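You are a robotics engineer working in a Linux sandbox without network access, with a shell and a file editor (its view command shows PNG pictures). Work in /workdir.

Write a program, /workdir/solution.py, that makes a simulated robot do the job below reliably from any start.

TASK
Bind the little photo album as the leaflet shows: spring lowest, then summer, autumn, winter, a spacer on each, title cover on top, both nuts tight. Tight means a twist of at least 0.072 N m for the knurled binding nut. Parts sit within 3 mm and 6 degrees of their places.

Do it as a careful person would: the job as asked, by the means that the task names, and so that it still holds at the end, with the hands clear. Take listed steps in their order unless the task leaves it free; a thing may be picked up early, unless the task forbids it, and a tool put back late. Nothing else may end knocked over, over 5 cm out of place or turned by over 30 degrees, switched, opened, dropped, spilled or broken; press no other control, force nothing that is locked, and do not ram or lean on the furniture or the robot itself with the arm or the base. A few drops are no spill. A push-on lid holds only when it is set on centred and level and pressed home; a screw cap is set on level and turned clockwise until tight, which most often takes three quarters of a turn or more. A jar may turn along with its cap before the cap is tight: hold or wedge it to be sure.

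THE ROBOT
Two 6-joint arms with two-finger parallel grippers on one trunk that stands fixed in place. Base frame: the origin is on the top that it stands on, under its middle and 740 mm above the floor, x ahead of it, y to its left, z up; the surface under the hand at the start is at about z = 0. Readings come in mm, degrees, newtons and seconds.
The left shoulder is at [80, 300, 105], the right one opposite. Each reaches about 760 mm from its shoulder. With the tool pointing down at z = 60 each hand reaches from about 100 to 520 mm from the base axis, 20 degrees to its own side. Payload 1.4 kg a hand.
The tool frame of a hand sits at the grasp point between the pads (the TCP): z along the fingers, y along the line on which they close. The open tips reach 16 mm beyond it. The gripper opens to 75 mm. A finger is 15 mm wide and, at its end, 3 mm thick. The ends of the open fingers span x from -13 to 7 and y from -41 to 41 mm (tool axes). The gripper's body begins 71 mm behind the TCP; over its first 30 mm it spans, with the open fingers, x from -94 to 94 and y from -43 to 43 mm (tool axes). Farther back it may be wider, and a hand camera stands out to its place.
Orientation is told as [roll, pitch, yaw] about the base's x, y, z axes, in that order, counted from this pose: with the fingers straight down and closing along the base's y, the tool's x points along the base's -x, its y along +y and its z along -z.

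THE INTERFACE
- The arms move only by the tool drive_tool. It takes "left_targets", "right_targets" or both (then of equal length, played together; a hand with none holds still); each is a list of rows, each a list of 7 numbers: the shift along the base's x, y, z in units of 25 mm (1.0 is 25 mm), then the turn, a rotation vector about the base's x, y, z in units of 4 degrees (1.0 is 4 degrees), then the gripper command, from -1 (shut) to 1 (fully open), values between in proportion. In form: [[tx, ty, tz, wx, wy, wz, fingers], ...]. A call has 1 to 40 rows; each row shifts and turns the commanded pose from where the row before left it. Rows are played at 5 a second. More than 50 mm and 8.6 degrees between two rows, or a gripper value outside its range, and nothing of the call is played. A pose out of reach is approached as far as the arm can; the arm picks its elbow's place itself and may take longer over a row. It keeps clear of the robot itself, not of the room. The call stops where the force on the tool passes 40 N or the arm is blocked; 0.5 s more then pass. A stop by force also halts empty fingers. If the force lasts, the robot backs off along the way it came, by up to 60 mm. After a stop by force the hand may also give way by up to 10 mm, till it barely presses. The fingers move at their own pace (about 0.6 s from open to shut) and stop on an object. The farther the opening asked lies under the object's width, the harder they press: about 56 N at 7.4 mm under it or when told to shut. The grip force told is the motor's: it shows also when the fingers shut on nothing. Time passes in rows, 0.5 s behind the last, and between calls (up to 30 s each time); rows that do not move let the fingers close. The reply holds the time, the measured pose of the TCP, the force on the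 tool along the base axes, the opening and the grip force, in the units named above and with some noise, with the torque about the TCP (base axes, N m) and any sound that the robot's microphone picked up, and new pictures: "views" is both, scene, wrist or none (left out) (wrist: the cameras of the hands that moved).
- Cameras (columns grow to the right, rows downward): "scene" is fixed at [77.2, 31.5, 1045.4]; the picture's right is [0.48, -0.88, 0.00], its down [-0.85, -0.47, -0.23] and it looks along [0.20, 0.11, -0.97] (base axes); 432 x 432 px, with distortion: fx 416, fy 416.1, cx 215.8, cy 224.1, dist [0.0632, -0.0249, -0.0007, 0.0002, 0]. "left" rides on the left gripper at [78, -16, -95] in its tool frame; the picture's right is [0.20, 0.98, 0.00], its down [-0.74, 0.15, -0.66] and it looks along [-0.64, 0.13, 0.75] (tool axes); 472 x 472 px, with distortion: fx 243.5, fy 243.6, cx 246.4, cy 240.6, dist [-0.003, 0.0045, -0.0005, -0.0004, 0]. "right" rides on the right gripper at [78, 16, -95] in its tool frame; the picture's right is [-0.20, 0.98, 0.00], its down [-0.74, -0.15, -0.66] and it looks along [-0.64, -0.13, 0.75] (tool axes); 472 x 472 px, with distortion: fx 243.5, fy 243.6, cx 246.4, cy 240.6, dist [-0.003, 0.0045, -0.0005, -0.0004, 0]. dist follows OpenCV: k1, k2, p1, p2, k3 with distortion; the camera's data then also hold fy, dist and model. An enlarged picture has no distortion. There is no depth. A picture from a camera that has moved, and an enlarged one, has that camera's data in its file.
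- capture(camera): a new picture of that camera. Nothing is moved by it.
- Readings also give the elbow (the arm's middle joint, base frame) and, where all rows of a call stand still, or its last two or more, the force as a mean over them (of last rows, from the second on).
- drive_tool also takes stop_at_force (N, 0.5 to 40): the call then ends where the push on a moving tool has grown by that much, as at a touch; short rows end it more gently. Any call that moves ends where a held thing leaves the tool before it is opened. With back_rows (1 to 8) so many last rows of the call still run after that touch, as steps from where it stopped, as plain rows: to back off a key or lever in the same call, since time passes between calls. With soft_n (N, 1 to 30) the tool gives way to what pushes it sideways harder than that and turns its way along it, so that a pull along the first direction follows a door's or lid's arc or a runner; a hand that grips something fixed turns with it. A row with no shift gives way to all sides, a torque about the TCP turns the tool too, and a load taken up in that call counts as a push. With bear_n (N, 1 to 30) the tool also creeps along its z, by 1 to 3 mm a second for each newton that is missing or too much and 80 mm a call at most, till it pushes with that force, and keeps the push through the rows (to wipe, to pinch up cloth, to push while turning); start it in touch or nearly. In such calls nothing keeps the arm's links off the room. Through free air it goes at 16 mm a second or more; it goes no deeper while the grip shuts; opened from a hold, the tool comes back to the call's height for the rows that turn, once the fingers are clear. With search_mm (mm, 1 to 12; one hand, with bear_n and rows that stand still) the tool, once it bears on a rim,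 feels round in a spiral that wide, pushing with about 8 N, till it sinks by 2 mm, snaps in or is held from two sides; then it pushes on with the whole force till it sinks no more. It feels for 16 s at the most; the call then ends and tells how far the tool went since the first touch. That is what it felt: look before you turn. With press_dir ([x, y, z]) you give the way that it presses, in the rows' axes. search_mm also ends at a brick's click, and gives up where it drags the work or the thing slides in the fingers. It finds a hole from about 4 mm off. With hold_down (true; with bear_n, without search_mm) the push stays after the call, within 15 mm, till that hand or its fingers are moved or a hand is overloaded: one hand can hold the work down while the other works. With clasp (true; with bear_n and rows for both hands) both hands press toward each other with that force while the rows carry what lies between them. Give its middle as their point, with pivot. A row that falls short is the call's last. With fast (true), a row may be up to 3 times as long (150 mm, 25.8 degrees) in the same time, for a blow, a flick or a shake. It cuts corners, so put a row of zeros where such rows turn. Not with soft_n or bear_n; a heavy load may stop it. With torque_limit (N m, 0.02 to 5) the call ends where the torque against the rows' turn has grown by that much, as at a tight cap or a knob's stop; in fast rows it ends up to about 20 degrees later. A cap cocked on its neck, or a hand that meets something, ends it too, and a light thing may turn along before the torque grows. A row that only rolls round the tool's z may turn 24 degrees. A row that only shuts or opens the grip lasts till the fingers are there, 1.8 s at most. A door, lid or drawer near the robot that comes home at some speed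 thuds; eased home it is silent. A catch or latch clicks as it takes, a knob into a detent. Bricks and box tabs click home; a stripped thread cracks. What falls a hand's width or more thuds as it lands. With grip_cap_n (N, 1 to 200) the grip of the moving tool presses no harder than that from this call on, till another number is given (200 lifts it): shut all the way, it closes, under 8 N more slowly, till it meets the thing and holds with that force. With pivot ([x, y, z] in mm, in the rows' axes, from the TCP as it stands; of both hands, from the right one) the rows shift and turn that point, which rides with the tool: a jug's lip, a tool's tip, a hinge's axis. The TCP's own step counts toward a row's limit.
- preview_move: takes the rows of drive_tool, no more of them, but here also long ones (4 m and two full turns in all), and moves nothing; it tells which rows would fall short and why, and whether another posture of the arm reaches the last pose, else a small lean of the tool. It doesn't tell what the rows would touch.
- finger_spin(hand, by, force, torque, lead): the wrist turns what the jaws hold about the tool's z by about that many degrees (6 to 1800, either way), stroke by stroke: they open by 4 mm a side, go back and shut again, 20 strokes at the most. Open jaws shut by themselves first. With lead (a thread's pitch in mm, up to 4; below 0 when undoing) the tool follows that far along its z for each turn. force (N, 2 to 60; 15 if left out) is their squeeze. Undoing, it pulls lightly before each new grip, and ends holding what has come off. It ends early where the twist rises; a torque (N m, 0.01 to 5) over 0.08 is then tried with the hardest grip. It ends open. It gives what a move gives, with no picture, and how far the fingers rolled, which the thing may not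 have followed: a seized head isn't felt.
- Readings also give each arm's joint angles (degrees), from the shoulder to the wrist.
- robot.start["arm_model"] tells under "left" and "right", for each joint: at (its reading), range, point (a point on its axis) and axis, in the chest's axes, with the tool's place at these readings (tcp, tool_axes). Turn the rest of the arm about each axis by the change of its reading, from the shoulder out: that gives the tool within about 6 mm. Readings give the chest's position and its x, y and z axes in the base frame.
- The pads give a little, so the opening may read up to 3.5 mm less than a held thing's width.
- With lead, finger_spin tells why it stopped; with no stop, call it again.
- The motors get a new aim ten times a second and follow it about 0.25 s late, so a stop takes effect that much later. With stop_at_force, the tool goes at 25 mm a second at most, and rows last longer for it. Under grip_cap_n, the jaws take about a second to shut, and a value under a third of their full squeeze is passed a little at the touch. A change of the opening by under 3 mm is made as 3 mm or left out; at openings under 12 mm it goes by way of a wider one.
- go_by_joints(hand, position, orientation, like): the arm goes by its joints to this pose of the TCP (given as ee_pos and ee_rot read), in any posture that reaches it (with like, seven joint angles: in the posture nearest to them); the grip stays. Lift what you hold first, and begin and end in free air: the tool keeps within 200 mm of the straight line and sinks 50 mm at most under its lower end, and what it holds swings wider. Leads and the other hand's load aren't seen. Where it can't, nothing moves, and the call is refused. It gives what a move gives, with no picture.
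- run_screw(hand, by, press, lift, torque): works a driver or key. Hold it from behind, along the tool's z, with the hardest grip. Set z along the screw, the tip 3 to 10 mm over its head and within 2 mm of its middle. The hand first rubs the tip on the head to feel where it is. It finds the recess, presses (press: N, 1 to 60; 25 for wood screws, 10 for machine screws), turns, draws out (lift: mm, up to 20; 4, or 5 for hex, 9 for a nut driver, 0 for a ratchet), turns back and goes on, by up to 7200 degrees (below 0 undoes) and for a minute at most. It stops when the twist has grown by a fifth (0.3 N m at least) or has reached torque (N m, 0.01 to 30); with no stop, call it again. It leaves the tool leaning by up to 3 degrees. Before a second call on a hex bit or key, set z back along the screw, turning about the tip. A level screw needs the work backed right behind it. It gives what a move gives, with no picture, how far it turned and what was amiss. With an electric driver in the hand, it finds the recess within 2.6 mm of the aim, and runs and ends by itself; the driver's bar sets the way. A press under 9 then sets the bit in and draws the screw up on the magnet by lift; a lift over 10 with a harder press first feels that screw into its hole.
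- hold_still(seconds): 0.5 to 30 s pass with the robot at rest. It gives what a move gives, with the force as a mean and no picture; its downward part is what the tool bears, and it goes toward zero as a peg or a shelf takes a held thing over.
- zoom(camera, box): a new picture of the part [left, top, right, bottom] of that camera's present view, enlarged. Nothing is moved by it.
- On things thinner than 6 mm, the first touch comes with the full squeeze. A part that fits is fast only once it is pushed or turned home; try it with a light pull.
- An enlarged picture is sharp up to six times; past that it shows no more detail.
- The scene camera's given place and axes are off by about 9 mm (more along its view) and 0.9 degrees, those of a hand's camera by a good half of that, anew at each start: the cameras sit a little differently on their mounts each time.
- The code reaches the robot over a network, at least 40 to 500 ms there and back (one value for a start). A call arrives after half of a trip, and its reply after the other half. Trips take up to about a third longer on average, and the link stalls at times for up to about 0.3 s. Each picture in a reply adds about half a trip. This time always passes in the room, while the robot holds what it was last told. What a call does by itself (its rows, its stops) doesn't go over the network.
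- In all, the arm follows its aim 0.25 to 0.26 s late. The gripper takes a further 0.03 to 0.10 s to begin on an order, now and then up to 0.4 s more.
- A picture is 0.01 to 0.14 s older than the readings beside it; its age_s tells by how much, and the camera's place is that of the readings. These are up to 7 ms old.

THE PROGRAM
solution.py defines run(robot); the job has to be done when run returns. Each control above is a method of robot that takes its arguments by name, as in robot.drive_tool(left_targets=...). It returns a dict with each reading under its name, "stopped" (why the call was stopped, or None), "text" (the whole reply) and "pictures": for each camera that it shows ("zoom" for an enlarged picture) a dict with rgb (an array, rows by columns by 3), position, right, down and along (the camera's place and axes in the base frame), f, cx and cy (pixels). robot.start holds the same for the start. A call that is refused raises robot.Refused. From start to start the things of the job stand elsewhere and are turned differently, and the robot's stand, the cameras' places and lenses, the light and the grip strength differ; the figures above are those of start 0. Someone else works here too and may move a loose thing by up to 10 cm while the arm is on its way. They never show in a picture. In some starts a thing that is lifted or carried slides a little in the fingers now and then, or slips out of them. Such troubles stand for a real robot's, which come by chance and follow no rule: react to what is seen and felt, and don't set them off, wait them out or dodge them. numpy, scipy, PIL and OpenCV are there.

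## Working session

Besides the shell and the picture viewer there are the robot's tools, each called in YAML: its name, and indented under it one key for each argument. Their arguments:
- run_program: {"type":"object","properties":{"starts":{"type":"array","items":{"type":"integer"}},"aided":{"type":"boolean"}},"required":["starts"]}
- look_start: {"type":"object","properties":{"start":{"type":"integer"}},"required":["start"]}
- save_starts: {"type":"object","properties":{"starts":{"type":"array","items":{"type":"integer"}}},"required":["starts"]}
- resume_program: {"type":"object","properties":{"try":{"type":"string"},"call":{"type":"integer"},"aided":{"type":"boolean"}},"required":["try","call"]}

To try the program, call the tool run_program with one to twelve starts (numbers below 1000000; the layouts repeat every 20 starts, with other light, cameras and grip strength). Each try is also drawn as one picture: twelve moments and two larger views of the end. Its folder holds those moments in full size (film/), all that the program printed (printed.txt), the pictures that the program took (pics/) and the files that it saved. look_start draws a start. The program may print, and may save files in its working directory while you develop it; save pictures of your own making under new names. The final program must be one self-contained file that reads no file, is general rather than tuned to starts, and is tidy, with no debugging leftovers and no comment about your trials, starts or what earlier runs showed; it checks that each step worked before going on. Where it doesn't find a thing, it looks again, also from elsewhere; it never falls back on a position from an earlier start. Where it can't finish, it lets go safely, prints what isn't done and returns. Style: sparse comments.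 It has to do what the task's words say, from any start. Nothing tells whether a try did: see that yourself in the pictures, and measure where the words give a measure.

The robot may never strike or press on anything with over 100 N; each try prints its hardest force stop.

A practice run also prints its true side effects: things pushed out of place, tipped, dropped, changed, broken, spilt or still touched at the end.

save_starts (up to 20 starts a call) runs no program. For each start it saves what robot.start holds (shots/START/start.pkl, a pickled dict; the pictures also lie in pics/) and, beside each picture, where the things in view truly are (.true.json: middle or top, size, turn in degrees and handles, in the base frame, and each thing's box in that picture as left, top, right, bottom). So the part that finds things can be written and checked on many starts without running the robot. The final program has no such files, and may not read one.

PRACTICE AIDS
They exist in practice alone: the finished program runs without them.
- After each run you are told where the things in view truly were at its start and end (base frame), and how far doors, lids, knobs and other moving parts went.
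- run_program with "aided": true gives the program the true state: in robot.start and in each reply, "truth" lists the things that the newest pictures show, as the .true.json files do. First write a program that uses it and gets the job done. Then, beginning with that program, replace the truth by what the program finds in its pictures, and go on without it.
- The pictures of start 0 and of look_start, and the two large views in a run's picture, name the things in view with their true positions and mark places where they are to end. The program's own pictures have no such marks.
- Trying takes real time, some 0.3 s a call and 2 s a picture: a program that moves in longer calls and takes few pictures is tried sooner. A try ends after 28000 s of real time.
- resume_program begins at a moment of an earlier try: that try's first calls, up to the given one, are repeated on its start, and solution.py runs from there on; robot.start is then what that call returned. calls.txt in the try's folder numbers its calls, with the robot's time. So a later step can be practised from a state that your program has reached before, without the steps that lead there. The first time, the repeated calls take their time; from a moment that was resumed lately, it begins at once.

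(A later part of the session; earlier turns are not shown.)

```bash
cd /workdir && cat src/a_head.py src/b_view.py src/c_jig.py
```

```text
"""Binds the photo album: pages, spacers and cover onto the posts, then both nuts.

The hand cameras measure everything. The jig's board gives their true poses, which calibrate
the arms; parts are found by colour and fitted by their edges, before and after each step.
Lengths are in mm and angles in degrees.
"""
import functools
import itertools
import pickle  #D

import cv2
import numpy as np
from scipy.optimize import least_squares
from scipy.spatial.transform import Rotation

np.set_printoptions(precision=2, suppress=True, linewidth=200)  #D
class Log:  #D
    n, recent, out = 0, [], None  #D
    def __len__(self): return self.n  #D
    def append(self, view):  #D
        self.n += 1; self.recent.append(view); self.flush(4)  #D
    def flush(self, keep):  #D
        self.out = self.out or open("log.pkl", "wb")  #D
        while len(self.recent) > keep:  #D
            d = dict(self.recent.pop(0).__dict__)  #D
            for k in ("rgb", "clear"): d[k] = cv2.imencode(".png", d[k].astype(np.uint8), [cv2.IMWRITE_PNG_COMPRESSION, 1])[1]  #D
            pickle.dump(d, self.out); self.out.flush()  #D
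LOG = Log()  #D
TRACE = open("trace.txt", "w", buffering=1) if __name__ != "lib" else None  #D
say = print  #D
def print(*a): say(*a, file=TRACE)  #D

# A part's frame lies between its holes on its top face, with y toward the bound end.
# The jig's frame lies between the posts at table height, with the same axes.
HALF_WIDTH, MARGIN = 28.0, 12.0
THICK = {"spring": 1.7, "summer": 1.7, "autumn": 1.7, "winter": 1.7, "spacer": 3.0, "title": 3.0}
PAGE_LENGTH, HOLE_X, HOLE_R = 150.0, 19.0, 3.0
MAT_Z, COVER_Z, REST_Z, POST_Z = 9.0, 12.0, 17.0, 42.0
NUT_R, NUT_H, FACE_R, BORE_R = 7.0, 12.0, 6.67, 2.85
ORDER = ["spring", "spacer", "summer", "spacer", "autumn", "spacer", "winter", "spacer", "title"]
POSTS = [np.array([x, 0.0, 0.0]) for x in (HOLE_X, -HOLE_X)]
OPEN = 75.0


class Failed(Exception):
    """The job cannot go on."""


class Lost(Exception):
    """A step went wrong and has to be begun anew; near is where to look for the thing."""

    def __init__(self, near):
        super().__init__(f"a step went wrong near {np.round(near[:3, 3])}")
        self.near = near[:3, 3]


def turn(vector):
    return cv2.Rodrigues(np.radians(np.asarray(vector, float)))[0]


def turn_of(R):
    w = np.array([R[2, 1] - R[1, 2], R[0, 2] - R[2, 0], R[1, 0] - R[0, 1]]) / 2
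    sin, cos = np.linalg.norm(w), (R[0, 0] + R[1, 1] + R[2, 2] - 1) / 2
    if cos < -0.9:
        return Rotation.from_matrix(R[:3, :3]).as_rotvec(degrees=True)
    return w * np.degrees(np.arctan2(sin, cos)) / max(sin, 1e-12)


def frame(place=(0, 0, 0), R=np.eye(3)):
    T = np.eye(4)
    T[:3, :3], T[:3, 3] = R, place
    return T


def shift(six):
    return frame(six[:3], turn(six[3:6]))


def six_of(T):
    return np.r_[T[:3, 3], turn_of(T)]


def inv(T):
    return frame(-T[:3, :3].T @ T[:3, 3], T[:3, :3].T)


def apply(T, points):
    return np.asarray(points, float) @ T[:3, :3].T + T[:3, 3]


def up(T, dz):
    return frame((0, 0, dz)) @ T


def level(place, yaw):
    return frame(place, turn((0, 0, yaw)))


def yaw_of(T):
    return np.degrees(np.arctan2(-T[0, 1], T[1, 1]))


def tilt_of(T):
    return np.degrees(np.arccos(np.clip(T[2, 2], -1, 1)))


def wrap(angle):
    return (angle + 180) % 360 - 180


def unit(v):
    return np.asarray(v, float) / (np.linalg.norm(v, axis=-1, keepdims=True) + 1e-12)


def apart(A, B):
    return np.linalg.norm(A[:3, 3] - B[:3, 3])


def hand(yaw, lean=0.0):
    """Tool axes with the fingers down; a positive lean lowers the camera's side."""
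    return turn((0, 0, yaw)) @ turn((0, -lean, 0)) @ np.diag([-1.0, 1.0, -1.0])


class View:
    """One picture with its lens and its camera's pose."""

    def __init__(self, picture):
        self.rgb = picture["rgb"].astype(np.float32)
        self.f = np.array([picture["f"], picture.get("fy", picture["f"])], float)
        self.c = np.array([picture["cx"], picture["cy"]], float)
        self.dist = np.array(picture.get("dist", np.zeros(5)), float)
        axes = np.array([picture["right"], picture["down"], picture["along"]], float).T
        self.pose = frame(picture["position"], Rotation.from_matrix(axes).as_matrix())
        self.clear = np.ones(self.rgb.shape[:2], np.float32)
        self.zoom = 1.0
        self.info = None  #D

    def pixels(self, points):
        local = apply(inv(self.pose), points)
        x = local[..., :2] / np.maximum(local[..., 2:], 1e-3)
        r2 = np.minimum((x * x).sum(-1, keepdims=True), 3)
        k1, k2, p1, p2 = self.dist[:4]
        tangential = 2 * x[..., :1] * x[..., 1:] * [p1, p2] + (r2 + 2 * x * x) * [p2, p1]
        return np.clip((x * (1 + k1 * r2 + k2 * r2 * r2) + tangential) * self.f + self.c, -5e3, 5e3)

    def ray(self, pixel):
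        return self.pose[:3, :3] @ unit(np.r_[(np.asarray(pixel) - self.c) / self.f, 1])

    def at(self, uv, image=None):
        image = self.rgb if image is None else image
        flat = uv.reshape(-1, uv.shape[-2], 2).astype(np.float32)
        values = cv2.remap(image, flat[..., 0], flat[..., 1], cv2.INTER_LINEAR)
        return values.reshape(uv.shape[:-1] + image.shape[2:])

    def sees(self, uv):
        return self.at(uv, self.clear) > 0.99

    def hide(self, points):
        uv = self.pixels(points).astype(np.int32)
        cv2.fillConvexPoly(self.clear, cv2.convexHull(uv), 0.0)

    def from_above(self, centre, half, step):
        """The level plane through centre as a square picture; rows go along x, columns along y."""
        ticks = np.arange(-half, half + step / 2, step)
        x, y = np.meshgrid(ticks, ticks, indexing="ij")
        points = np.stack([x, y, 0 * x], -1) + centre
        uv = self.pixels(points)
        steep = unit(self.pose[:3, 3] - points)[..., 2] > 0.33
        return points, self.at(uv), self.sees(uv) & steep


def tint(rgb):
    """Red and blue against green, as logarithms, which shade hardly changes."""
    logs = np.log(rgb + 6.0)
    return logs[..., [0, 2]] - logs[..., 1:2]


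def is_blue(rgb):
    return rgb[..., 2] - rgb[..., 0] > 0.08 * (rgb[..., 2] + rgb[..., 0] + 10)


def is_wood(rgb):
    r, g, b = np.moveaxis(rgb, -1, 0)
    return (r - b > 0.06 * (r + b + 10)) & (r > 45) & (g > 0.55 * r)


def best_matches(points, patches, yaws, count):
    """Level poses where the patches (map, weight, x0, x1, y0, y1) add up best."""
    step = points[1, 0, 0] - points[0, 0, 0]
    reach = int(max(np.hypot(max(map(abs, p[2:4])), max(map(abs, p[4:6]))) for p in patches) / step) + 1
    ticks = np.arange(-reach, reach + 1) * step
    offsets = np.stack(np.meshgrid(ticks, ticks, indexing="ij"), -1)
    maps = {id(p[0]): p[0].astype(np.float32) for p in patches}
    scores = []
    for yaw in yaws:
        x, y = np.moveaxis(offsets @ turn((0, 0, yaw))[:2, :2], -1, 0)
        kernels = {key: np.zeros(x.shape, np.float32) for key in maps}
        for image, weight, x0, x1, y0, y1 in patches:
            inside = (x >= x0) & (x <= x1) & (y >= y0) & (y <= y1)
            kernels[id(image)] += inside * (weight / max(inside.sum(), 1))
        scores.append(sum(cv2.filter2D(maps[key], -1, kernels[key], borderType=cv2.BORDER_CONSTANT)
                          for key in maps))
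    scores, found = np.array(scores), []
    for _ in range(count):
        k, i, j = np.unravel_index(scores.argmax(), scores.shape)
        found.append((scores[k, i, j], level(points[i, j], yaws[k])))
        near = np.linalg.norm(points - points[i, j], axis=-1) < 14
        scores[np.abs(wrap(np.array(yaws) - yaws[k]))[:, None, None] * near < np.where(near, 35, -1)] = -9
    return found


class Outline:
    """Points on a thing's edges, each with the edge's direction, the outward one and a kind."""

    def __init__(self):
        self.points, self.along, self.out = np.zeros((3, 0, 3))
        self.kind = np.zeros(0, int)

    def add(self, kind, points, along, out):
        self.points = np.r_[self.points, points]
        self.along = np.r_[self.along, np.broadcast_to(along, points.shape)]
        self.out = np.r_[self.out, np.broadcast_to(out, points.shape)]
        self.kind = np.r_[self.kind, [kind] * len(points)]

    def line(self, kind, a, b, out, step):
        a, span = np.array(a, float), np.subtract(b, a)
        n = max(2, int(np.linalg.norm(span) / step))
        self.add(kind, a + (np.arange(n)[:, None] + 0.5) / n * span, unit(span), out)

    def circle(self, kind, centre, radius, sign, n):
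        angles = np.arange(n) * 2 * np.pi / n
        radial = np.c_[np.cos(angles), np.sin(angles), np.zeros(n)]
        self.add(kind, centre + radius * radial, np.cross([0, 0, 1], radial), sign * radial)

    def project(self, view, pose, drop=0.0):
        """Points lowered by drop, their pixels, outward normals, and pixels per mm across and along."""
        points = self.points - np.outer(drop, [0, 0, 1])
        uv, on, off = (view.pixels(apply(pose, points + 0.1 * d)) for d in (0, self.along, self.out))
        normal = unit((on - uv)[:, ::-1] * [-1, 1])
        across = 10 * (normal * (off - uv)).sum(1)
        return points, uv, normal * np.sign(across)[:, None], np.abs(across), 10 * np.linalg.norm(on - uv, axis=1)

    def slant(self, view, pose):
        """How far each line of sight runs sideways as it sinks by 1 mm."""
        sight = self.points - apply(inv(pose), view.pose[:3, 3])
        return sight / np.maximum(-sight[:, 2:], 1) * [1, 1, 0]


PAD = 14


def profiles(view, uv, normal, reach, spread):
    """Colours across each edge at half-pixel steps, averaged a little along it."""
    t = np.arange(-int(2 * reach) - PAD, int(2 * reach) + PAD + 1) / 2
    line = uv[:, None] + t[:, None] * normal[:, None]
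    side = (normal[:, ::-1] * [1, -1] * np.reshape(spread, (-1, 1)))[:, None]
    return t, sum(view.at(line + k * side) for k in range(-2, 3)) / 5, view.sees(line)


def ahead(values, pixels):
    return np.roll(values, -int(2 * pixels), 1)


def peaks(t, score, strength):
    """The best place on each profile, refined to the middle of the strength there."""
    index = score[:, PAD:-PAD].argmax(1) + PAD
    rows, window = np.arange(len(index))[:, None], np.arange(-3, 4)
    best = score[rows[:, 0], index]
    index += strength[rows, index[:, None] + window[1:-1]].argmax(1) - 2
    w = strength[rows, index[:, None] + window]
    w = np.maximum(w - 0.4 * w.max(1, keepdims=True), 0)
    return t[index] + 0.5 * (w * window).sum(1) / (w.sum(1) + 1e-9), best


def adjust(view, pose, points, marks, normal, scale, prior, slack, glow):
    """Moves the pose till its points lie on the marks. Bright edges may all look a little too wide."""
    bias = 0.0
    for _ in range(5):
        uv = view.pixels(apply(pose, points))
        error = ((marks - uv) * normal).sum(1) - bias * glow
        moves = [((view.pixels(apply(pose @ shift(d), points)) - uv) * normal).sum(1) * 100
                 for d in np.eye(6) / 100]
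        J = np.c_[np.array(moves).T, glow]
        weighted = J * ((1 + (error / scale) ** 2) ** -2 / scale ** 2)[:, None]
        stiff = 1 / np.r_[slack, 0.2] ** 2
        pull = np.r_[six_of(inv(pose) @ prior), -bias]
        step = np.linalg.solve(weighted.T @ J + np.diag(stiff), weighted.T @ error + stiff * pull)
        pose, bias = pose @ shift(step), bias + step[6]
    return pose, error


BORDER, BLOCK, GRID = range(3)


def jig_outline():
    o, top = Outline(), MAT_Z + 2.55
    for x, inward in ((-76, 1), (156, -1)):
        o.line(BORDER, (x, -175, MAT_Z), (x, 49, MAT_Z), (inward, 0, 0), 4)
    for y, inward in ((-184, 1), (58, -1)):
        o.line(BORDER, (-67, y, MAT_Z), (147, y, MAT_Z), (0, inward, 0), 4)
    for s in (1, -1):
        o.line(BLOCK, (-14, s * 83.3 - 63, top), (14, s * 83.3 - 63, top), (0, s, 0), 2)
        for y, end in itertools.product((-8, -118), (1, -1)):
            o.line(BLOCK, (s * 36.3, y, top), (s * 36.3, y + end * 8.5, top), (s, 0, 0), 2)
            o.line(BLOCK, (s * 30.5, y + end * 9.9, top), (s * 35, y + end * 9.9, top), (0, end, 0), 1.5)
    for x in range(-70, 151, 10):
        o.line(GRID, (x, -178, MAT_Z), (x, 52, MAT_Z), (1, 0, 0), 10)
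    for y in range(-178, 53, 10):
        o.line(GRID, (-70, y, MAT_Z), (150, y, MAT_Z), (0, 1, 0), 10)
    return o


JIG = jig_outline()


def fit_jig(view, guess, reaches):
    """The jig's pose from the mat's border, the wooden blocks and at last the grid, or None."""
    pose, grid = guess, JIG.kind == GRID
    mat_side = (JIG.kind == BORDER) & ((JIG.slant(view, pose) * JIG.out).sum(1) > 0)
    for reach in reaches:
        points, uv, normal, across, along = JIG.project(view, pose, 1.5 * mat_side)
        t, rgb, free = profiles(view, uv, normal, reach, np.where(grid, along, 1))
        light, blue = rgb[..., 0] + rgb[..., 1], is_blue(rgb)
        fall = ahead(light, -1) - ahead(light, 1)
        edge = fall / (ahead(light, -3) + 10) * (ahead(is_wood(rgb), -2) & ahead(blue, 3.5))
        ridge = (light - (ahead(light, 2) + ahead(light, -2)) / 2) / (light + 10)
        on_mat = ahead(blue, 2.5) & ahead(blue, -2.5) & (across > 0.65)[:, None] & (reach <= 2)
        score = np.where(grid[:, None], 6 * ridge * on_mat, edge) * (ahead(free, -3) & ahead(free, 3))
        offset, best = peaks(t, score, np.where(grid[:, None], ridge, fall))
        ok = best > 0.15
        if ok.sum() < 30:
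            return None
        marks = uv + offset[:, None] * normal
        pose, error = adjust(view, pose, points[ok], marks[ok], normal[ok], max(reach / 2.5, 0.6),
                             guess, np.array([1, 1, 1, 0.2, 0.2, 0.2]) * max(reaches) / 3, ~grid[ok])
    good = np.abs(error) < 0.6
    lines = [int((good & grid[ok] & (JIG.out[ok, k] != 0)).sum()) for k in (0, 1)]
    edges = [int((good & ~grid[ok] & (JIG.out[ok, k] != 0)).sum()) for k in (0, 1)]
    view.info = (lines, edges, round(float(good.mean()), 2), round(float(np.median(np.abs(error))), 2))  #D
    view.marks = marks[ok][good]  #D
    anchored = min(edges) >= 10 or sum(edges) >= 15 and apart(pose, guess) < 4
    return pose if min(lines) >= 25 and anchored and good.mean() > 0.7 else None


def find_jig(view):
    points, rgb, seen = view.from_above(np.r_[view.pose[:2, 3], MAT_Z], 480, 5)
    blue = (2.0 * is_blue(rgb) - 1) * seen
    patches = [(blue, 1, 42, 80, -175, 50), (blue, 1, -70, -42, -175, 50), (blue, -1.5, -24, 24, -130, 5),
               (blue, 0.4, -40, 40, 25, 52), (blue, 0.4, -40, 40, -178, -150), (blue, -0.6, -100, -82, -175, 50),
               (blue, -0.4, -70, 150, 64, 80), (blue, -0.4, -70, 150, -206, -190),
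               (blue, -0.4, 162, 180, -175, 50)]
    for score, guess in best_matches(points, patches, np.arange(-36, 37, 6), 2):
        pose = fit_jig(view, up(guess, -MAT_Z), (30, 20, 12, 8, 5, 3, 2, 1.5)) if score > 3 else None
        print("jig match", round(float(score), 2), guess[:3, 3], yaw_of(guess), getattr(view, "info", None))  #D
        if pose is not None:
            return pose
    return None
```

```bash
cd /workdir && cat src/d_parts.py src/e_nuts.py; sed -n 1,34p runs/040_start67/trace.txt
```

```text
TINTS = {"spring": (-0.24, -0.52), "summer": (0.18, -0.95), "autumn": (0.45, -0.63), "winter": (-0.22, 0.14),
         "title": (0.72, -0.1), "spacer": (0.08, -0.2)}
RIM, HOLE = range(2)


def coloured(rgb, kind):
    gaps = ((tint(rgb)[..., None, :] - np.array(list(TINTS.values()))) ** 2).sum(-1)
    return gaps.argmin(-1) == list(TINTS).index(kind)


def far_end(kind):
    return -MARGIN if kind == "spacer" else MARGIN - PAGE_LENGTH


def corners(kind, grow=0.0):
    x, ys = HALF_WIDTH + grow, (far_end(kind) - grow, MARGIN + grow)
    return np.array(list(itertools.product((-x, x), ys, (3, -THICK[kind]))))


def part_outline(kind):
    o, end = Outline(), far_end(kind)
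    for s in (1, -1):
        o.line(RIM, (s * HALF_WIDTH, MARGIN - 2, 0), (s * HALF_WIDTH, max(end + 2, -40), 0), (s, 0, 0), 1.5)
        if end < -40:
            o.line(RIM, (s * HALF_WIDTH, -40, 0), (s * HALF_WIDTH, end + 2, 0), (s, 0, 0), 4)
        o.circle(HOLE, (s * HOLE_X, 0, 0), HOLE_R, -1, 16)
    o.line(RIM, (-26, MARGIN, 0), (26, MARGIN, 0), (0, 1, 0), 2)
    if kind in ("spacer", "title"):
        o.line(RIM, (-26, end, 0), (26, end, 0), (0, -1, 0), 2 if kind == "spacer" else 4)
    return o


OUTLINES = {kind: part_outline(kind) for kind in TINTS}


def trace_part(view, kind, pose, prior, slack, reach_mm, holes):
    """Fits the silhouette. Side faces may be as bright as the top or as dark as the ground."""
    o = OUTLINES[kind]
    scale, near = view.f[0] / apart(view.pose, pose), max(1, round(view.zoom * 1.2) / 2)
    slant = THICK[kind] * o.slant(view, pose)
    walled = (slant * o.out).sum(1) < 0
    other_rim = -HOLE_R * o.out + np.where(walled[:, None], -slant, slant)
    open_ = (o.kind == RIM) | (np.linalg.norm(other_rim, axis=1) < HOLE_R - 0.3)
    wanted = (o.kind == RIM) | holes
    for reach in np.geomspace(max(reach_mm * scale, 1.5 * near), 1.5 * near, 4):
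        found = []
        for crease in (False, True):
            points, uv, normal, across, along = o.project(view, pose, THICK[kind] * walled * (not crease))
            wall = across * np.abs((slant * o.out).sum(1))
            t, rgb, free = profiles(view, uv, normal, reach, np.where(o.kind == HOLE, 0.2, 0.4) * along)
            logs, own = np.log(rgb + 12), coloured(rgb, kind)
            step = ahead(logs, -near) - ahead(logs, near)
            score = np.minimum(np.linalg.norm(step, axis=2), 0.5) * (1 - 0.15 * np.abs(t) / reach)
            score *= ahead(own, -near - 0.5) & ahead(free, -near - 1) & ahead(free, near + 1)
            alike = ahead(own, near + 0.5) & (np.ptp(step, axis=2) < 0.22)
            score *= np.where(alike, (step[..., 1] > 0) | (kind == "spacer"), not crease)
            offset, best = peaks(t, score, np.linalg.norm(ahead(rgb * rgb, -near) - ahead(rgb * rgb, near), axis=2))
            valid = (walled & (wall > reach + near) | ~walled & ~open_) if crease else open_
            noise = max(reach / 2.5, 0.4 * near) + 0.4 * walled * np.minimum(wall, 2 * reach) * (wall < 2 * reach)
            rows, at = np.arange(len(uv)), np.searchsorted(t, offset)
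            inner, outer = rgb[rows, at - 4], rgb[rows, at + 4]
            glow = near * np.sign(inner.sum(1) - outer.sum(1))
            noise *= np.where(np.maximum(inner, outer)[:, 1] > 250, 2.5, 1)
            found.append((valid & wanted & (best > 0.12), points, uv + offset[:, None] * normal, normal, noise, glow))
        ok, points, marks, normal, noise, glow = (np.concatenate(column) for column in zip(*found))
        if ok.sum() < 25:
            return prior, 0.0
        pose, error = adjust(view, pose, points[ok], marks[ok], normal[ok], noise[ok], prior, slack, glow[ok])
    good = np.zeros(len(ok))
    good[ok] = np.exp(-(error / (1.5 * noise[ok] + 0.1 * scale)) ** 4)
    view.pmarks, view.bad = marks[good > 0.5], marks[ok & (good <= 0.5)]  #D
    good = good.reshape(2, -1).max(0) * open_
    shown = free[:, PAD - 4:4 - PAD].all(1) & open_
    groups = [(o.kind == RIM) & (o.out[:, k] != 0) for k in (0, 1)] + [o.kind == HOLE] * holes
    shares = [min(1, good[group].sum() / max((shown & group).sum(), 8)) for group in groups]
    view.info = np.round(shares, 2).tolist(), round(float(np.median(np.abs(error))), 2)  #D
    return pose, float(np.prod(np.maximum(shares, 0.1)) ** (1 / len(shares)))


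def fit_part(view, kind, guess, slack, error_mm=3.0, holes=True):
    """A part's pose near the guess, and the share of its edges that fit there."""
    best = guess, -1.0
    starts = [(0, 0, 0)] + [np.array(d) * error_mm for d in ((0, 0.6, 0), (0, -0.6, 0), (0, 0, 0.6), (0, 0, -0.6),
                                                             (0, 1.2, 0), (0, -1.2, 0))]
    for k, start in enumerate(starts):
        fit = trace_part(view, kind, guess @ frame(start), guess, slack, error_mm / (2 if k else 1), holes)
        if fit[1] > best[1]:
            best, kept = fit, dict(view.__dict__)  #D
            best = fit
        if best[1] > 0.9 or best[1] < 0.25 and k >= 2:
            break
    view.__dict__.update(kept)  #D
    view.calls = getattr(view, "calls", []) + [(kind, guess, slack, error_mm, holes, best)]  #D
    return best


def spot_parts(view, kind, centre, half):
    """Rough poses of parts of this kind round the centre, best first."""
    points, rgb, seen = view.from_above(centre, half, 1.5)
    own, pale = ((2.0 * coloured(rgb, name) - 1) * seen for name in (kind, "spacer"))
    light = np.log(rgb.mean(2) + 10)
    closed = cv2.morphologyEx(light, cv2.MORPH_CLOSE, np.ones((7, 7), np.uint8))
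    dark = np.clip(2 * (closed - light), 0, 1) * seen
    patches = [(dark, 0.8, x - 1.8, x + 1.8, -1.8, 1.8) for x in (-HOLE_X, HOLE_X)]
    patches += [(dark, -1, -13, 13, -8, 8), (own, 1, -26, 26, -10, 10)]
    if kind == "spacer":
        patches += [(own, -0.25, -26, 26, y, y + 5) for y in (16, -21)]
        patches += [(own, -0.15, x, x + 5, -10, 10) for x in (32, -37)]
    elif kind == "title":
        patches += [(own, 0.4, -25, 25, -40, -14), (pale, 0.4, -14, 14, -66, -50)]
    else:
        patches += [(own, 0.2, x, x + 12, -58, -14) for x in (12, -24)] + [(pale, 0.4, -6, 6, -56, -22)]
    found = best_matches(points, patches, np.arange(-180, 180, 6) if kind != "spacer" else np.arange(-90, 90, 6), 6)
    return [(score, pose) for score, pose in found if score > 1.8]
# A nut's frame lies at its middle with z along the bore; on a lying nut, x points down.
STANDING = np.array([5, 5, 4, 1, 1, 0.1])
LYING = np.array([4, 5, 5, 15, 1, 0.1])
FACE = 2


def is_brass(rgb, limit=-0.72):
    red, blue = np.moveaxis(tint(rgb), -1, 0)
    return (blue < limit) & (red > 0.02) & (red < 0.55)


def is_glare(rgb):
    return rgb[..., :2].min(-1) > 215


def stands(nut):
    return abs(nut[2, 2]) > 0.7


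def nut_outline(view, pose):
    """The silhouette, the bore's mouth and the rest of the near face's rim."""
    eye, o = apply(inv(pose), view.pose[:3, 3]), Outline()
    toward, half = np.arctan2(eye[1], eye[0]), np.arccos(min(1, NUT_R / np.hypot(*eye[:2])))
    near, angles = np.copysign(NUT_H / 2, eye[2]), np.linspace(-np.pi, np.pi, 40, endpoint=False) + 0.08
    radial = np.c_[np.cos(toward + angles), np.sin(toward + angles), 0 * angles]
    front, along = np.abs(angles) < half - 0.15, np.cross([0, 0, 1], radial)
    facing = (abs(eye[2]) - NUT_H / 2) / np.linalg.norm(eye)
    rims = [(RIM, front, -near, -1), (FACE, front, near, -1), (RIM, np.abs(angles) > half + 0.15, near, 1)]
    for kind, part, z, sign in rims if facing > 0.15 else [(RIM, front, -near, -1), (RIM, front, near, 1)]:
        out = radial[part] * (facing > 0.15) + [0, 0, sign * np.sign(near)]
        o.add(kind, FACE_R * radial[part] + [0, 0, z], along[part], out)
    for angle in (toward + half, toward - half) if facing < 0.95 else ():
        out = np.array([np.cos(angle), np.sin(angle), 0])
        o.line(RIM, NUT_R * out - [0, 0, 5], NUT_R * out + [0, 0, 5], out, 1.2)
    if facing > 0.3:
        o.circle(HOLE, (0, 0, near), BORE_R, -1, 20)
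    return o


def trace_nut(view, pose, prior, slack, reach_mm):
    scale, near = view.f[0] / apart(view.pose, pose), max(1, round(view.zoom) / 2)
    for reach in np.geomspace(max(reach_mm * scale, 1.5 * near), 1.5 * near, 4):
        o = nut_outline(view, pose)
        points, uv, normal, _, along = o.project(view, pose)
        t, rgb, free = profiles(view, uv, normal, reach, 0.15 * along)
        logs, brass = np.log(rgb + 12), is_brass(rgb, -0.55) | is_glare(rgb)
        step = ahead(logs, -near) - ahead(logs, near)
        score = np.minimum(np.linalg.norm(step, axis=2), 0.5) * (1 - 0.2 * np.abs(t) / reach)
        leaves = np.where(ahead(is_brass(rgb), near + 1.5), 0.3, 1)
        score *= np.choose(o.kind[:, None], [leaves, np.where(step[..., 0] > 0, 1, 0.6), 1])
        mirrors = (points[:, 2] != points[-1, 2]) & (o.kind == HOLE).any() & (reach < 0.9 * scale)
        blue, bore = is_blue(rgb), (tint(rgb)[..., 1] < -0.55) & (o.kind == HOLE)[:, None]
        dull = ahead(~blue & ~is_wood(rgb * [1, 1, 1.6]), -near - 0.5) & ahead(blue | bore, near + 0.5)
        score *= np.maximum(ahead(brass, -near - 0.5), 0.8 * (mirrors[:, None] | dull))
        score *= ahead(free, -near - 1) & ahead(free, near + 1)
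        offset, best = peaks(t, score, np.linalg.norm(ahead(rgb, -near) - ahead(rgb, near), axis=2))
        rows, at = np.arange(len(uv)), np.searchsorted(t, offset)
        glow = near * np.sign(rgb[rows, at - 4].sum(1) - rgb[rows, at + 4].sum(1))
        ok, marks, noise = best > 0.08, uv + offset[:, None] * normal, max(reach / 2.5, 0.4 * near)
        if ok.sum() < 15:
            return prior, 0.0
        pose, error = adjust(view, pose, points[ok], marks[ok], normal[ok], noise, prior, slack, glow[ok])
    good = np.zeros(len(ok))
    good[ok] = np.exp(-(error / (1.2 * noise + 0.05 * scale)) ** 4)
    view.pmarks, view.bad = marks[good > 0.5], marks[ok & (good <= 0.5)]  #D
    shown = free[:, PAD - 4:4 - PAD].all(1)
    view.info = [(round(float(good[o.kind == k].sum())), int((shown & (o.kind == k)).sum())) for k in range(3)]  #D
    weight = np.choose(o.kind, [1, 1.5, 0.7])
    return pose, float((good * weight).sum() / max((shown * weight).sum(), 0.5 * weight.sum()))


def fit_nut(view, guess, slack, error_mm=3.0):
    """A nut's pose near the guess, and the share of its edges that fit there."""
    starts = [np.zeros(3)] + [0.8 * error_mm * sign * axis for axis in view.pose[:3, :2].T for sign in (1, -1)]
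    best = guess, -1.0
    for start in starts:
        fit = trace_nut(view, frame(start) @ guess, guess, slack, min(error_mm, 2.5))
        if fit[1] > best[1]:
            best, kept = fit, dict(view.__dict__)  #D
            best = fit
        if best[1] > 0.75:
            break
    view.__dict__.update(kept)  #D
    view.calls = getattr(view, "calls", []) + [("nut", guess, slack, error_mm, None, best)]  #D
    return best


def spot_nuts(view, z, glaring=False):
    """Rough middles, taken to be at that height, of the brass blobs that have a nut's size."""
    rgb = cv2.GaussianBlur(view.rgb, (0, 0), 0.5 * view.zoom)
    mask = np.uint8((is_brass(rgb) | is_glare(rgb) & glaring) & (view.clear > 0))
    mask = cv2.morphologyEx(mask, cv2.MORPH_OPEN, np.ones((int(2.4 * view.zoom),) * 2, np.uint8))
    _, _, stats, middles = cv2.connectedComponentsWithStats(mask)
    found = []
    for (_, _, width, height, area), middle in zip(stats[1:], middles[1:]):
        ray = view.ray(middle)
        distance = (view.pose[2, 3] - z) / max(-ray[2], 0.01)
        scale = view.f[0] / distance / (ray @ view.pose[:3, 2]) ** 1.5
        if -ray[2] > 0.4 and 35 < area / scale ** 2 < 520 and max(width, height) / scale < 42:
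            found.append(view.pose[:3, 3] + distance * ray)
    return found


def spot_near(view, rough, within):
    """The blob nearest to a rough place, or None."""
    for glaring in (False, True):
        middles = [m for m in spot_nuts(view, rough[2, 3], glaring) if np.linalg.norm(m - rough[:3, 3]) < within]
        if middles:
            return min(middles, key=lambda m: np.linalg.norm(m - rough[:3, 3]))
    return None


def pose_nut(view, middle):
    """The best of all ways that a nut may stand or lie at a rough middle."""
    ray, fits = unit(middle - view.pose[:3, 3]), []
    table, mat = (middle + ray * (z + 6.5 - middle[2]) / ray[2] for z in (0, MAT_Z))
    ring = view.pixels(np.array([apply(level(mat, yaw), (14, 0, -6.5)) for yaw in range(0, 360, 10)]))[None]
    blue = is_blue(view.at(ring)).mean()
    places = [middle] if middle[2] > 25 else [mat] if blue > 0.55 else [table] if blue < 0.1 else [table, mat]
    for place in places:
        guesses = [(frame(place), STANDING)]
        guesses += [(frame(place, turn((0, 0, yaw)) @ turn((0, 90, 0))), LYING) for yaw in range(0, 180, 20)]
        fits += [(*trace_nut(view, guess, guess, slack, 3.0), slack, place) for guess, slack in guesses]
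        fits.append((*fit_nut(view, guesses[0][0], STANDING, 4), STANDING, place))
    view.alt = [round(blue, 2)] + [(round(f[1], 2), round(float(yaw_of(f[0])) % 180) if not stands(f[0]) else "S") for f in sorted(fits, key=lambda f: -f[1])]  #D
    pose, _, slack, place = max(fits, key=lambda fit: fit[1])
    pose, share = fit_nut(view, pose, slack, 1.5)
    if len(places) == 1:
        error = pose[2, 3] - place[2]
        pose = frame(ray / ray[2] * (np.clip(error, -2, 2) - error)) @ pose
    return pose, share
STATE 0 0
jig match 5.27 [287.73 -51.4    9.  ] 6.000000000000001 ([96, 12], [103, 124], 0.95, 0.1)
jig match 4.99 [302.73 -51.4    9.  ] -0.0 ([96, 12], [103, 124], 0.95, 0.1)
sight 0 left ([96, 12], [103, 124], 0.95, 0.1) None
jig match 5.82 [283.13 -43.94   9.  ] 6.000000000000001 ([140, 128], [107, 136], 0.91, 0.13)
sight 1 left ([140, 128], [107, 136], 0.91, 0.13) None
sight 2 left ([207, 169], [82, 101], 0.9, 0.14) [-2.3  -2.04  0.97 -0.    0.08  0.25]
sight 4 left ([98, 204], [104, 128], 0.88, 0.13) [  1.9  -10.3    0.48  -0.75  -0.23  -0.2 ]
sight 6 left ([195, 193], [56, 82], 0.98, 0.1) [ 5.61  0.99 -0.14  0.78  0.45  0.02]
sight 8 left ([207, 131], [143, 75], 0.94, 0.14) [-0.21  0.22 -0.09  0.13 -0.07  0.04]
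sight 10 left ([234, 224], [68, 91], 0.94, 0.13) [ 0.26  2.07  1.02  0.24 -0.07 -0.17]
sight 12 left ([150, 141], [103, 133], 0.88, 0.13) [ 0.79  0.3  -0.04 -0.17  0.04  0.19]
tips left [ 4.19 -6.69 -4.32] [ 0.32 -1.81 -0.34  1.97] [ 61.22 189.25 365.14 238.25]
   detour [ 43.  33.  23.  15.   7.  -1.  -8. -14. -19. -22. -25. -26. -26. -24. -22. -19. -15. -10.  -5.   0.   6.  12.  18.  25.  32.  39.  47.  55.]
jig match 6.0 [297.37 -16.5    9.  ] 6.000000000000001 ([126, 174], [113, 151], 0.99, 0.07)
sight 14 right ([126, 174], [113, 151], 0.99, 0.07) [17.59 23.52 -1.66  1.49 -1.71  2.66]
sight 15 right ([251, 257], [57, 118], 0.99, 0.06) [ 2.5  -5.46  2.42  0.68  0.25 -0.35]
sight 17 right ([284, 238], [121, 102], 0.99, 0.08) [-4.26  2.38  0.15  0.22  0.19  0.25]
sight 19 right ([242, 242], [110, 88], 0.98, 0.06) [ 1.38 -0.24  1.23  0.03 -0.1   0.16]
sight 21 right ([267, 269], [63, 119], 1.0, 0.05) [ 0.34 -0.03  0.14  0.07 -0.08 -0.16]
sight 23 right ([250, 254], [94, 88], 0.99, 0.06) [ 0.08  0.38 -0.22 -0.15  0.19 -0.19]
sight 25 right ([230, 285], [103, 146], 0.99, 0.06) [-0.81  0.19 -0.43 -0.07 -0.01  0.15]
tips right [-2.45  1.37 12.32] [-0.2  -1.14  0.19  1.06] [111.47 228.75 376.08 180.  ]
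STATE 47 1
   found spacer 27 [117.61 -34.02  19.17  -0.39   0.52   0.02] 3.09 ([1.0, 1.0, 0.96], 0.09)
   found spacer 27 [117.61 -92.51  19.04   0.13   1.68   0.22] 3.08 ([1.0, 1.0, 0.89], 0.1)
   found spacer 27 [ 116.1  -150.9    20.27   -0.21    2.17   -0.28] 3.07 ([1.0, 1.0, 0.79], 0.09)
   found spacer 27 [117.12  23.78  19.84  -0.53   0.54   0.21] 3.03 ([1.0, 1.0, 0.99], 0.15)
   found autumn 27 [ 106.78 -243.75   18.06   -0.24    1.32    1.31] 2.62 ([1.0, 1.0, 0.88], 0.1)
   found winter 27 [  51.05  113.66   20.88   -0.46   -0.57 -173.93] 2.2 ([0.83, 1.0, 0.63], 0.11)
   found spacer 28 [ 116.27 -151.6    16.55   -1.37    0.16   -0.09] 2.79 ([1.0, 1.0, 0.99], 0.2)
   found spring 28 [  18.11 -247.36   17.31   -0.35    0.33    1.67] 3.38 ([1.0, 1.0, 1.0], 0.04)
plan spring right (90, 0, 0, np.float64(13.912016651765384))
   refit 29 ([1.0, 1.0, 0.87], 0.06) [ 0.34  1.29  0.95  0.18 -0.46  0.17]
```

```bash
cd /workdir && cat src/f_arm.py
```

```text
# The tool frame here lies between the very ends of the fingers.
TIP = np.array([0.0, 0.0, 16.0])
TIP_CORNER = np.array([5.5, 1.8, -1.0])
FINGER = np.array([[7.5, -1, 1.5], [-7, -1, 1.5], [7.5, 4, 1.5], [-7, 4, 1.5], [9, -1, -70], [-45, -1, -70],
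                   [9, 36, -70], [-45, 36, -70]], float)
CALIBRATION_SLACK = np.array([7, 7, 7, 0.7, 0.7, 0.7, 1, 1, 1, 3, 3, 3, 10, 10, 6, 0.7, 0.7, 3])


class Arm:
    """An arm's joints, calibration and moves. Poses are true ones, in the table's frame."""

    def __init__(self, robot, side):
        self.robot, self.side, self.reading = robot, side, robot.start
        model = robot.start["arm_model"][side]
        used = np.linalg.norm(model["axis"], axis=1) > 0.5
        chest = frame(robot.start["chest position"], np.array(robot.start["chest axes"], float).T)
        self.q0, self.limits = np.array(model["at"])[used], np.array(model["range"])[used]
        self.pivots = apply(chest, np.array(model["point"])[used])
        self.axes = unit(np.array(model["axis"])[used] @ chest[:3, :3].T)
        self.tcp0 = chest @ frame(model["tcp"], Rotation.from_matrix(np.array(model["tool_axes"]).T).as_matrix())
        self.used, self.base = used, self.pivots[0] * [1, 1, 0]
        first = View(robot.start["pictures"][side])
        self.lens, self.size = np.r_[first.f, first.c], first.rgb.shape[0]
        self.mount = inv(self.tcp()) @ first.pose
        self.tips = inv(self.mount) @ frame(TIP)
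        self.errors, self.sightings = np.zeros(18), []
        self.grip, self.load, self.source, self.stop = 1.0, None, None, ""
        self.take(robot.start)

    def read(self, name):
        return np.array(self.reading[f"{self.side}_{name}"], float)

    def tcp(self):
        R = Rotation.from_euler("xyz", self.read("ee_rot"), degrees=True).as_matrix()
        return frame(self.read("ee_pos"), R @ hand(0))

    def chain(self, q):
        R, t, pivots, axes = np.eye(3), np.zeros(3), [], []
        for pivot, axis, angle in zip(self.pivots, self.axes, q - self.q0):
            pivots.append(R @ pivot + t)
            axes.append(R @ axis)
            Q = turn(axis * angle)
            R, t = R @ Q, t + R @ (pivot - Q @ pivot)
        return frame(t, R) @ self.tcp0, np.array(pivots), np.array(axes)

    def joints_for(self, tcp, q):
        for _ in range(25):
            at, pivots, axes = self.chain(q)
            error = np.r_[tcp[:3, 3] - at[:3, 3], 200 * np.radians(turn_of(tcp @ inv(at)))]
            if np.linalg.norm(error) < 0.02:
                return q
            J = np.r_[np.cross(axes, at[:3, 3] - pivots).T, 200 * axes.T]
            step = np.degrees(np.linalg.solve(J.T @ J + 25 * np.eye(6), J.T @ error))
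            q = q + step * min(1, 25 / np.abs(step).max())
        return None

    def joints(self, tcp):
        rough = self.read("joint angles")[self.used]
        q = self.joints_for(tcp, rough)
        return rough if q is None else q

    def take(self, reading):
        self.reading = reading
        self.q = self.joints(self.tcp())

    def footing(self, errors):
        return frame(self.base) @ shift(errors[12:]) @ frame(-self.base)

    def camera_at(self, q, errors):
        return self.footing(errors) @ self.chain(q + errors[6:12])[0] @ shift(errors[:6]) @ self.mount

    def tool(self, q=None):
        return self.camera_at(self.q if q is None else q, self.errors) @ self.tips

    def azimuth(self, point):
        return np.degrees(np.arctan2(point[1] - self.base[1], point[0] - self.base[0]))

    def solve(self, tool, near=None):
        """Joint readings that put the tool there and their margin to the limits."""
        e = self.errors
        tcp = inv(self.footing(e)) @ tool @ inv(shift(e[:6]) @ self.mount @ self.tips)
        if near is None:
            sign, azimuth = np.sign(self.axes[0, 2]), self.azimuth(tool[:3, 3])
            near = np.array([sign * azimuth, 25, 85, 60, 90, -sign * wrap(yaw_of(tool) - azimuth)])
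        q = self.joints_for(tcp, near + e[6:12])
        if q is None:
            return None, -99.0
        q = q - e[6:12]
        return q, min((q - self.limits[:, 0]).min(), (self.limits[:, 1] - q).min())

    def bulk(self, q):
        """Spheres (x, y, z, radius) round the camera, the gripper's body and the wrist."""
        tool = self.tool(q)
        body = apply(tool, [[-72, 0, -107], [-20, 62, -95], [-20, -62, -95], inv(self.tips)[:3, 3]])
        wrist = apply(self.footing(self.errors), self.chain(q + self.errors[6:12])[1][3:5])
        return np.c_[np.r_[body, wrist], [25, 22, 22, 24, 42, 42]]

    def calibrate(self):
        """Fits mount, joint and base errors to all true camera poses that were measured."""
        def misfit(errors):
            gaps = [six_of(inv(self.camera_at(q, errors)) @ true) for q, true in self.sightings]
            return np.r_[(np.array(gaps) / [0.8, 0.8, 0.8, 0.15, 0.15, 0.15]).ravel(), errors / CALIBRATION_SLACK]
        self.errors = least_squares(misfit, self.errors, loss="soft_l1", f_scale=2, x_scale=CALIBRATION_SLACK,
                                    max_nfev=15).x

    def look(self, point=None, zoom=2.0, between=False):
        """A picture of the hand's camera, enlarged round a point. The fingers hide nothing between them."""
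        if point is None:
            view = View(self.robot.capture(camera=self.side)["pictures"][self.side])
        else:
            local = apply(inv(self.tool() @ inv(self.tips)), point)
            half = int(self.size / zoom / 2)
            u, v = np.clip(local[:2] / max(local[2], 1) * self.lens[:2] + self.lens[2:], half, self.size - half)
            box = [int(u) - half, int(v) - half, int(u) + half, int(v) + half]
            view = View(self.robot.zoom(camera=self.side, box=box)["pictures"]["zoom"])
            view.zoom = view.f[0] / self.lens[0]
        view.q, view.pose = self.q, self.camera_at(self.q, self.errors)
        view.tool = view.pose @ self.tips
        half_gap = self.read("grip_width") / 2
        for side in () if between else (1, -1):
            view.hide(apply(view.tool, (FINGER + [0, half_gap, 0]) * [1, side, 1]))
        view.hide(apply(view.tool, list(itertools.product((34, -90), (-80, 80), (-86, -95)))))
        view.side, view.n, view.width = self.side, len(LOG), 2 * half_gap  #D
        LOG.append(view)  #D
        return view

    def measure_tips(self, views):
        """Places the fingertips in the camera's frame from pictures with the fingers open."""
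        view = views[-1]
        lights = [v.rgb.mean(2) + 1.5 * np.maximum(v.rgb[..., 2] - 1.15 * v.rgb[..., 0], 0) for v in views]
        light = cv2.GaussianBlur(np.max(lights, 0), (0, 0), 0.7)
        half_gap = self.read("grip_width") / 2
        corners = np.array([TIP_CORNER + [0, half_gap, 0]] * 2) * [[1, -1, 1], [1, 1, 1]]
        expected, marks = view.pixels(apply(view.pose @ self.tips, corners)), []
        for u, v in expected.astype(int):
            reach = int(40 * view.zoom)
            top, left = max(v - reach, 0), max(u - reach, 0)
            patch = cv2.resize(light[top:v + reach, left:u + reach], None, fx=4, fy=4, interpolation=cv2.INTER_CUBIC)
            dark, bright = np.percentile(patch[-8:], 8), np.percentile(patch, 60)
            count, labels, stats, _ = cv2.connectedComponentsWithStats(np.uint8(patch < dark + 0.3 * (bright - dark)))
            fingers = [k for k in range(1, count) if stats[k, 1] + stats[k, 3] == len(patch) and stats[k, 1] > 0]
            if not fingers or bright < 1.5 * dark:
                return False
            rows, columns = np.nonzero(labels == max(fingers, key=lambda k: stats[k, 3]))
            end = rows <= rows.min() + 3 * view.zoom
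            marks.append([left + (columns[end].mean() + 0.5) / 4 - 0.5, top + rows.min() / 4 - 0.5])
        fit = least_squares(lambda d: (view.pixels(apply(view.pose @ self.tips, corners + d)) - marks).ravel(),
                            np.zeros(3))
        print("tips", self.side, fit.x, fit.fun, np.array(marks).ravel())  #D
        if np.abs(fit.fun).max() > 1.8 * view.zoom or np.linalg.norm(fit.x) > 25:
            return False
        self.tips = self.tips @ frame(fit.x)
        return True

    def drive(self, steps, **options):
        rows = [[*(np.asarray(s[:3]) / 25).tolist(), *(np.asarray(s[3:]) / 4).tolist(), self.grip] for s in steps]
        for k in range(0, len(rows), 40):
            self.take(self.robot.drive_tool(**{f"{self.side}_targets": rows[k:k + 40]}, **options))
            self.stop = self.reading["stopped"] or ""
            if self.stop:
                print("stopped", self.stop, self.read("grip_width"))  #D
                self.take(self.robot.hold_still(seconds=1))
            if self.load and self.read("grip_width") < 0.6 * self.load:
                self.load = None
                raise Lost(self.tool())
            if self.stop:
                return False
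        return True

    def fingers(self, width):
        self.grip, self.load = float(np.clip(2 * width / OPEN - 1, -1, 1)), None
        self.drive([np.zeros(6)] * 3)

    def grasp(self, width, force):
        """Shuts the fingers and tells whether they hold something of that width."""
        self.grip = -1.0
        self.drive([np.zeros(6)] * 3, grip_cap_n=force)
        print("   width", self.read("grip_width"), self.read("grip_force"))  #D
        if -4 < self.read("grip_width") - width < 2:
            self.load = width
        return self.load is not None

    def route(self, goal):
        """Joint readings along a straight way, or along a swing of the joints where there is none."""
        q, start = self.q, self.tool()
        span, twist = goal[:3, 3] - start[:3, 3], turn_of(goal @ inv(start))
        short = np.linalg.norm(span) < 60 and np.linalg.norm(twist) < 20
        end, margin = self.solve(goal, q if short else None)
        if margin < 0:
            print("UNREACHABLE", goal[:3, 3])  #D
            raise Lost(goal)
        n = 2 + int(np.linalg.norm(span) / 25 + np.linalg.norm(twist) / 8)
        way = [q]
        for s in np.arange(1, n + 1) / n:
            step, margin = self.solve(frame(start[:3, 3] + s * span, turn(s * twist) @ start[:3, :3]), way[-1])
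            if margin < 0:
                break
            way.append(step)
        return np.array(way if np.abs(way[-1] - end).max() < 1 and len(way) > n else [q, end])

    def move(self, goal, pace=28.0, **options):
        """One eased move of at most pace mm a row; it ends a few millimetres off, as the joints stick."""
        way = self.route(goal)
        knots = np.linspace(0, 1, len(way))
        for n in itertools.count(1):
            ease = (1 - np.cos(np.linspace(0, np.pi, n + 1))) / 2
            tcps = [self.chain(q)[0] for q in np.array([np.interp(ease, knots, j) for j in way.T]).T]
            steps = np.array([np.r_[b[:3, 3] - a[:3, 3], turn_of(b @ inv(a))] for a, b in zip(tcps, tcps[1:])])
            if (np.linalg.norm(steps.reshape(n, 2, 3), axis=2) <= [pace, min(8, 0.3 * pace + 2)]).all():
                return self.drive(np.r_[steps, np.zeros((2, 6))], **options)

    def twist(self, place, yaw, press=0.0, axes=np.eye(3), **options):
        """Turns the upright tool about a place to that yaw from the arm's own direction, pressing by some mm."""
        start = wrap(yaw_of(self.tool()) - self.azimuth(place))
        first, q, tcps = self.tool(), self.q, [self.chain(self.q)[0]]
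        n = 2 + int(abs(yaw - start) / 6.5)
        lean = turn_of(first[:3, :3] @ (axes @ hand(self.azimuth(place) + start)).T)
        for s in np.arange(1, n + 1) / n:
            rest = max(0.0, 1 - 4 * s)
            R = turn(rest * lean) @ axes @ hand(self.azimuth(place) + start + s * (yaw - start))
            q, margin = self.solve(frame(place + rest * (first[:3, 3] - place), R), q)
            if margin < 0:
                break
            tcps.append(self.chain(q)[0])
        steps = [np.r_[b[:3, 3] - a[:3, 3], turn_of(b @ inv(a))] for a, b in zip(tcps, tcps[1:])]
        down = np.array([0, 0, -press, 0, 0, 0])
        return self.drive([down, *steps, 0 * down, -0.85 * down, 0 * down], **options)

    def step(self, place, dz):
        """A short step up or down that steers back toward the upright through a place."""
        aside = 0 if place is None else np.clip(0.9 * (place - self.tool()[:3, 3])[:2], -0.8, 0.8)
        self.drive([[*np.zeros(2) + aside, dz, 0, 0, 0], np.zeros(6), np.zeros(6)])
        print("      step", dz, self.tool()[:3, 3], self.read("force"))  #D

    def plumb(self, place, height):
        """Rises by that height, keeping over the place."""
        for _ in range(int(height / 2) + 8):
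            if self.tool()[2, 3] > place[2] + height - 1:
                break
            self.step(place, 2.5)

    def land(self, place, gap, force, most=26):
        """Sinks, steering through the gap under the place, till it pushes with about that force; gives its lag."""
        top, idle, depth, lag = self.tool()[2, 3], self.read("force")[2], 0.0, 0.0
        while depth < 26 and self.tool()[2, 3] > place[2] - most:
            free = self.tool()[2, 3] > place[2] - gap and depth < 10
            depth += 1.25 if free else 2
            self.step(place if free else None, -1.25 if free else -2)
            lag = depth - (top - self.tool()[2, 3])
            if lag > 6 + force or lag > 4 and self.read("force")[2] - idle > force - 1:
                break
        return lag

    def rub(self, place):
        """Slides what bears on a rim toward a place and a little beyond, till it drops in."""
        start = self.tool()[:3, 3]
        beyond = place + 0.7 * unit((place - start) * [1, 1, 0])
        for _ in range(6):
            self.step(beyond, -0.25)
            at = self.tool()[:3, 3]
            if at[2] < start[2] - 1.2 or np.linalg.norm((beyond - at)[:2]) < 0.3 \
                    or self.read("force") @ unit((start - place) * [1, 1, 0]) > 8:
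                break

    def nudge(self, goal, gain=0.8, **options):
        """Part of the way to a pose close by; turns too small to matter are left out."""
        at = self.tool()
        twist = turn_of(goal @ inv(at))
        twist *= np.clip(np.linalg.norm(twist) / 0.6, 0.3, 1)
        return self.move(frame(at[:3, 3] + gain * (goal - at)[:3, 3], turn(gain * twist) @ at[:3, :3]), 4, **options)

    def settle(self, goal, tolerance=1.0, tries=5):
        for _ in range(tries):
            at = self.tool()
            print("      settle", six_of(inv(level(goal[:3, 3], 0)) @ at)[:3], turn_of(at @ inv(goal)))  #D
            if apart(at, goal) < tolerance and np.linalg.norm(turn_of(goal @ inv(at))) < tolerance:
                return True
            if self.read("force") @ unit((at - goal)[:3, 3]) > 8:
                print("      blocked", self.read("force"))  #D
                break
            self.nudge(goal)
        return False
```

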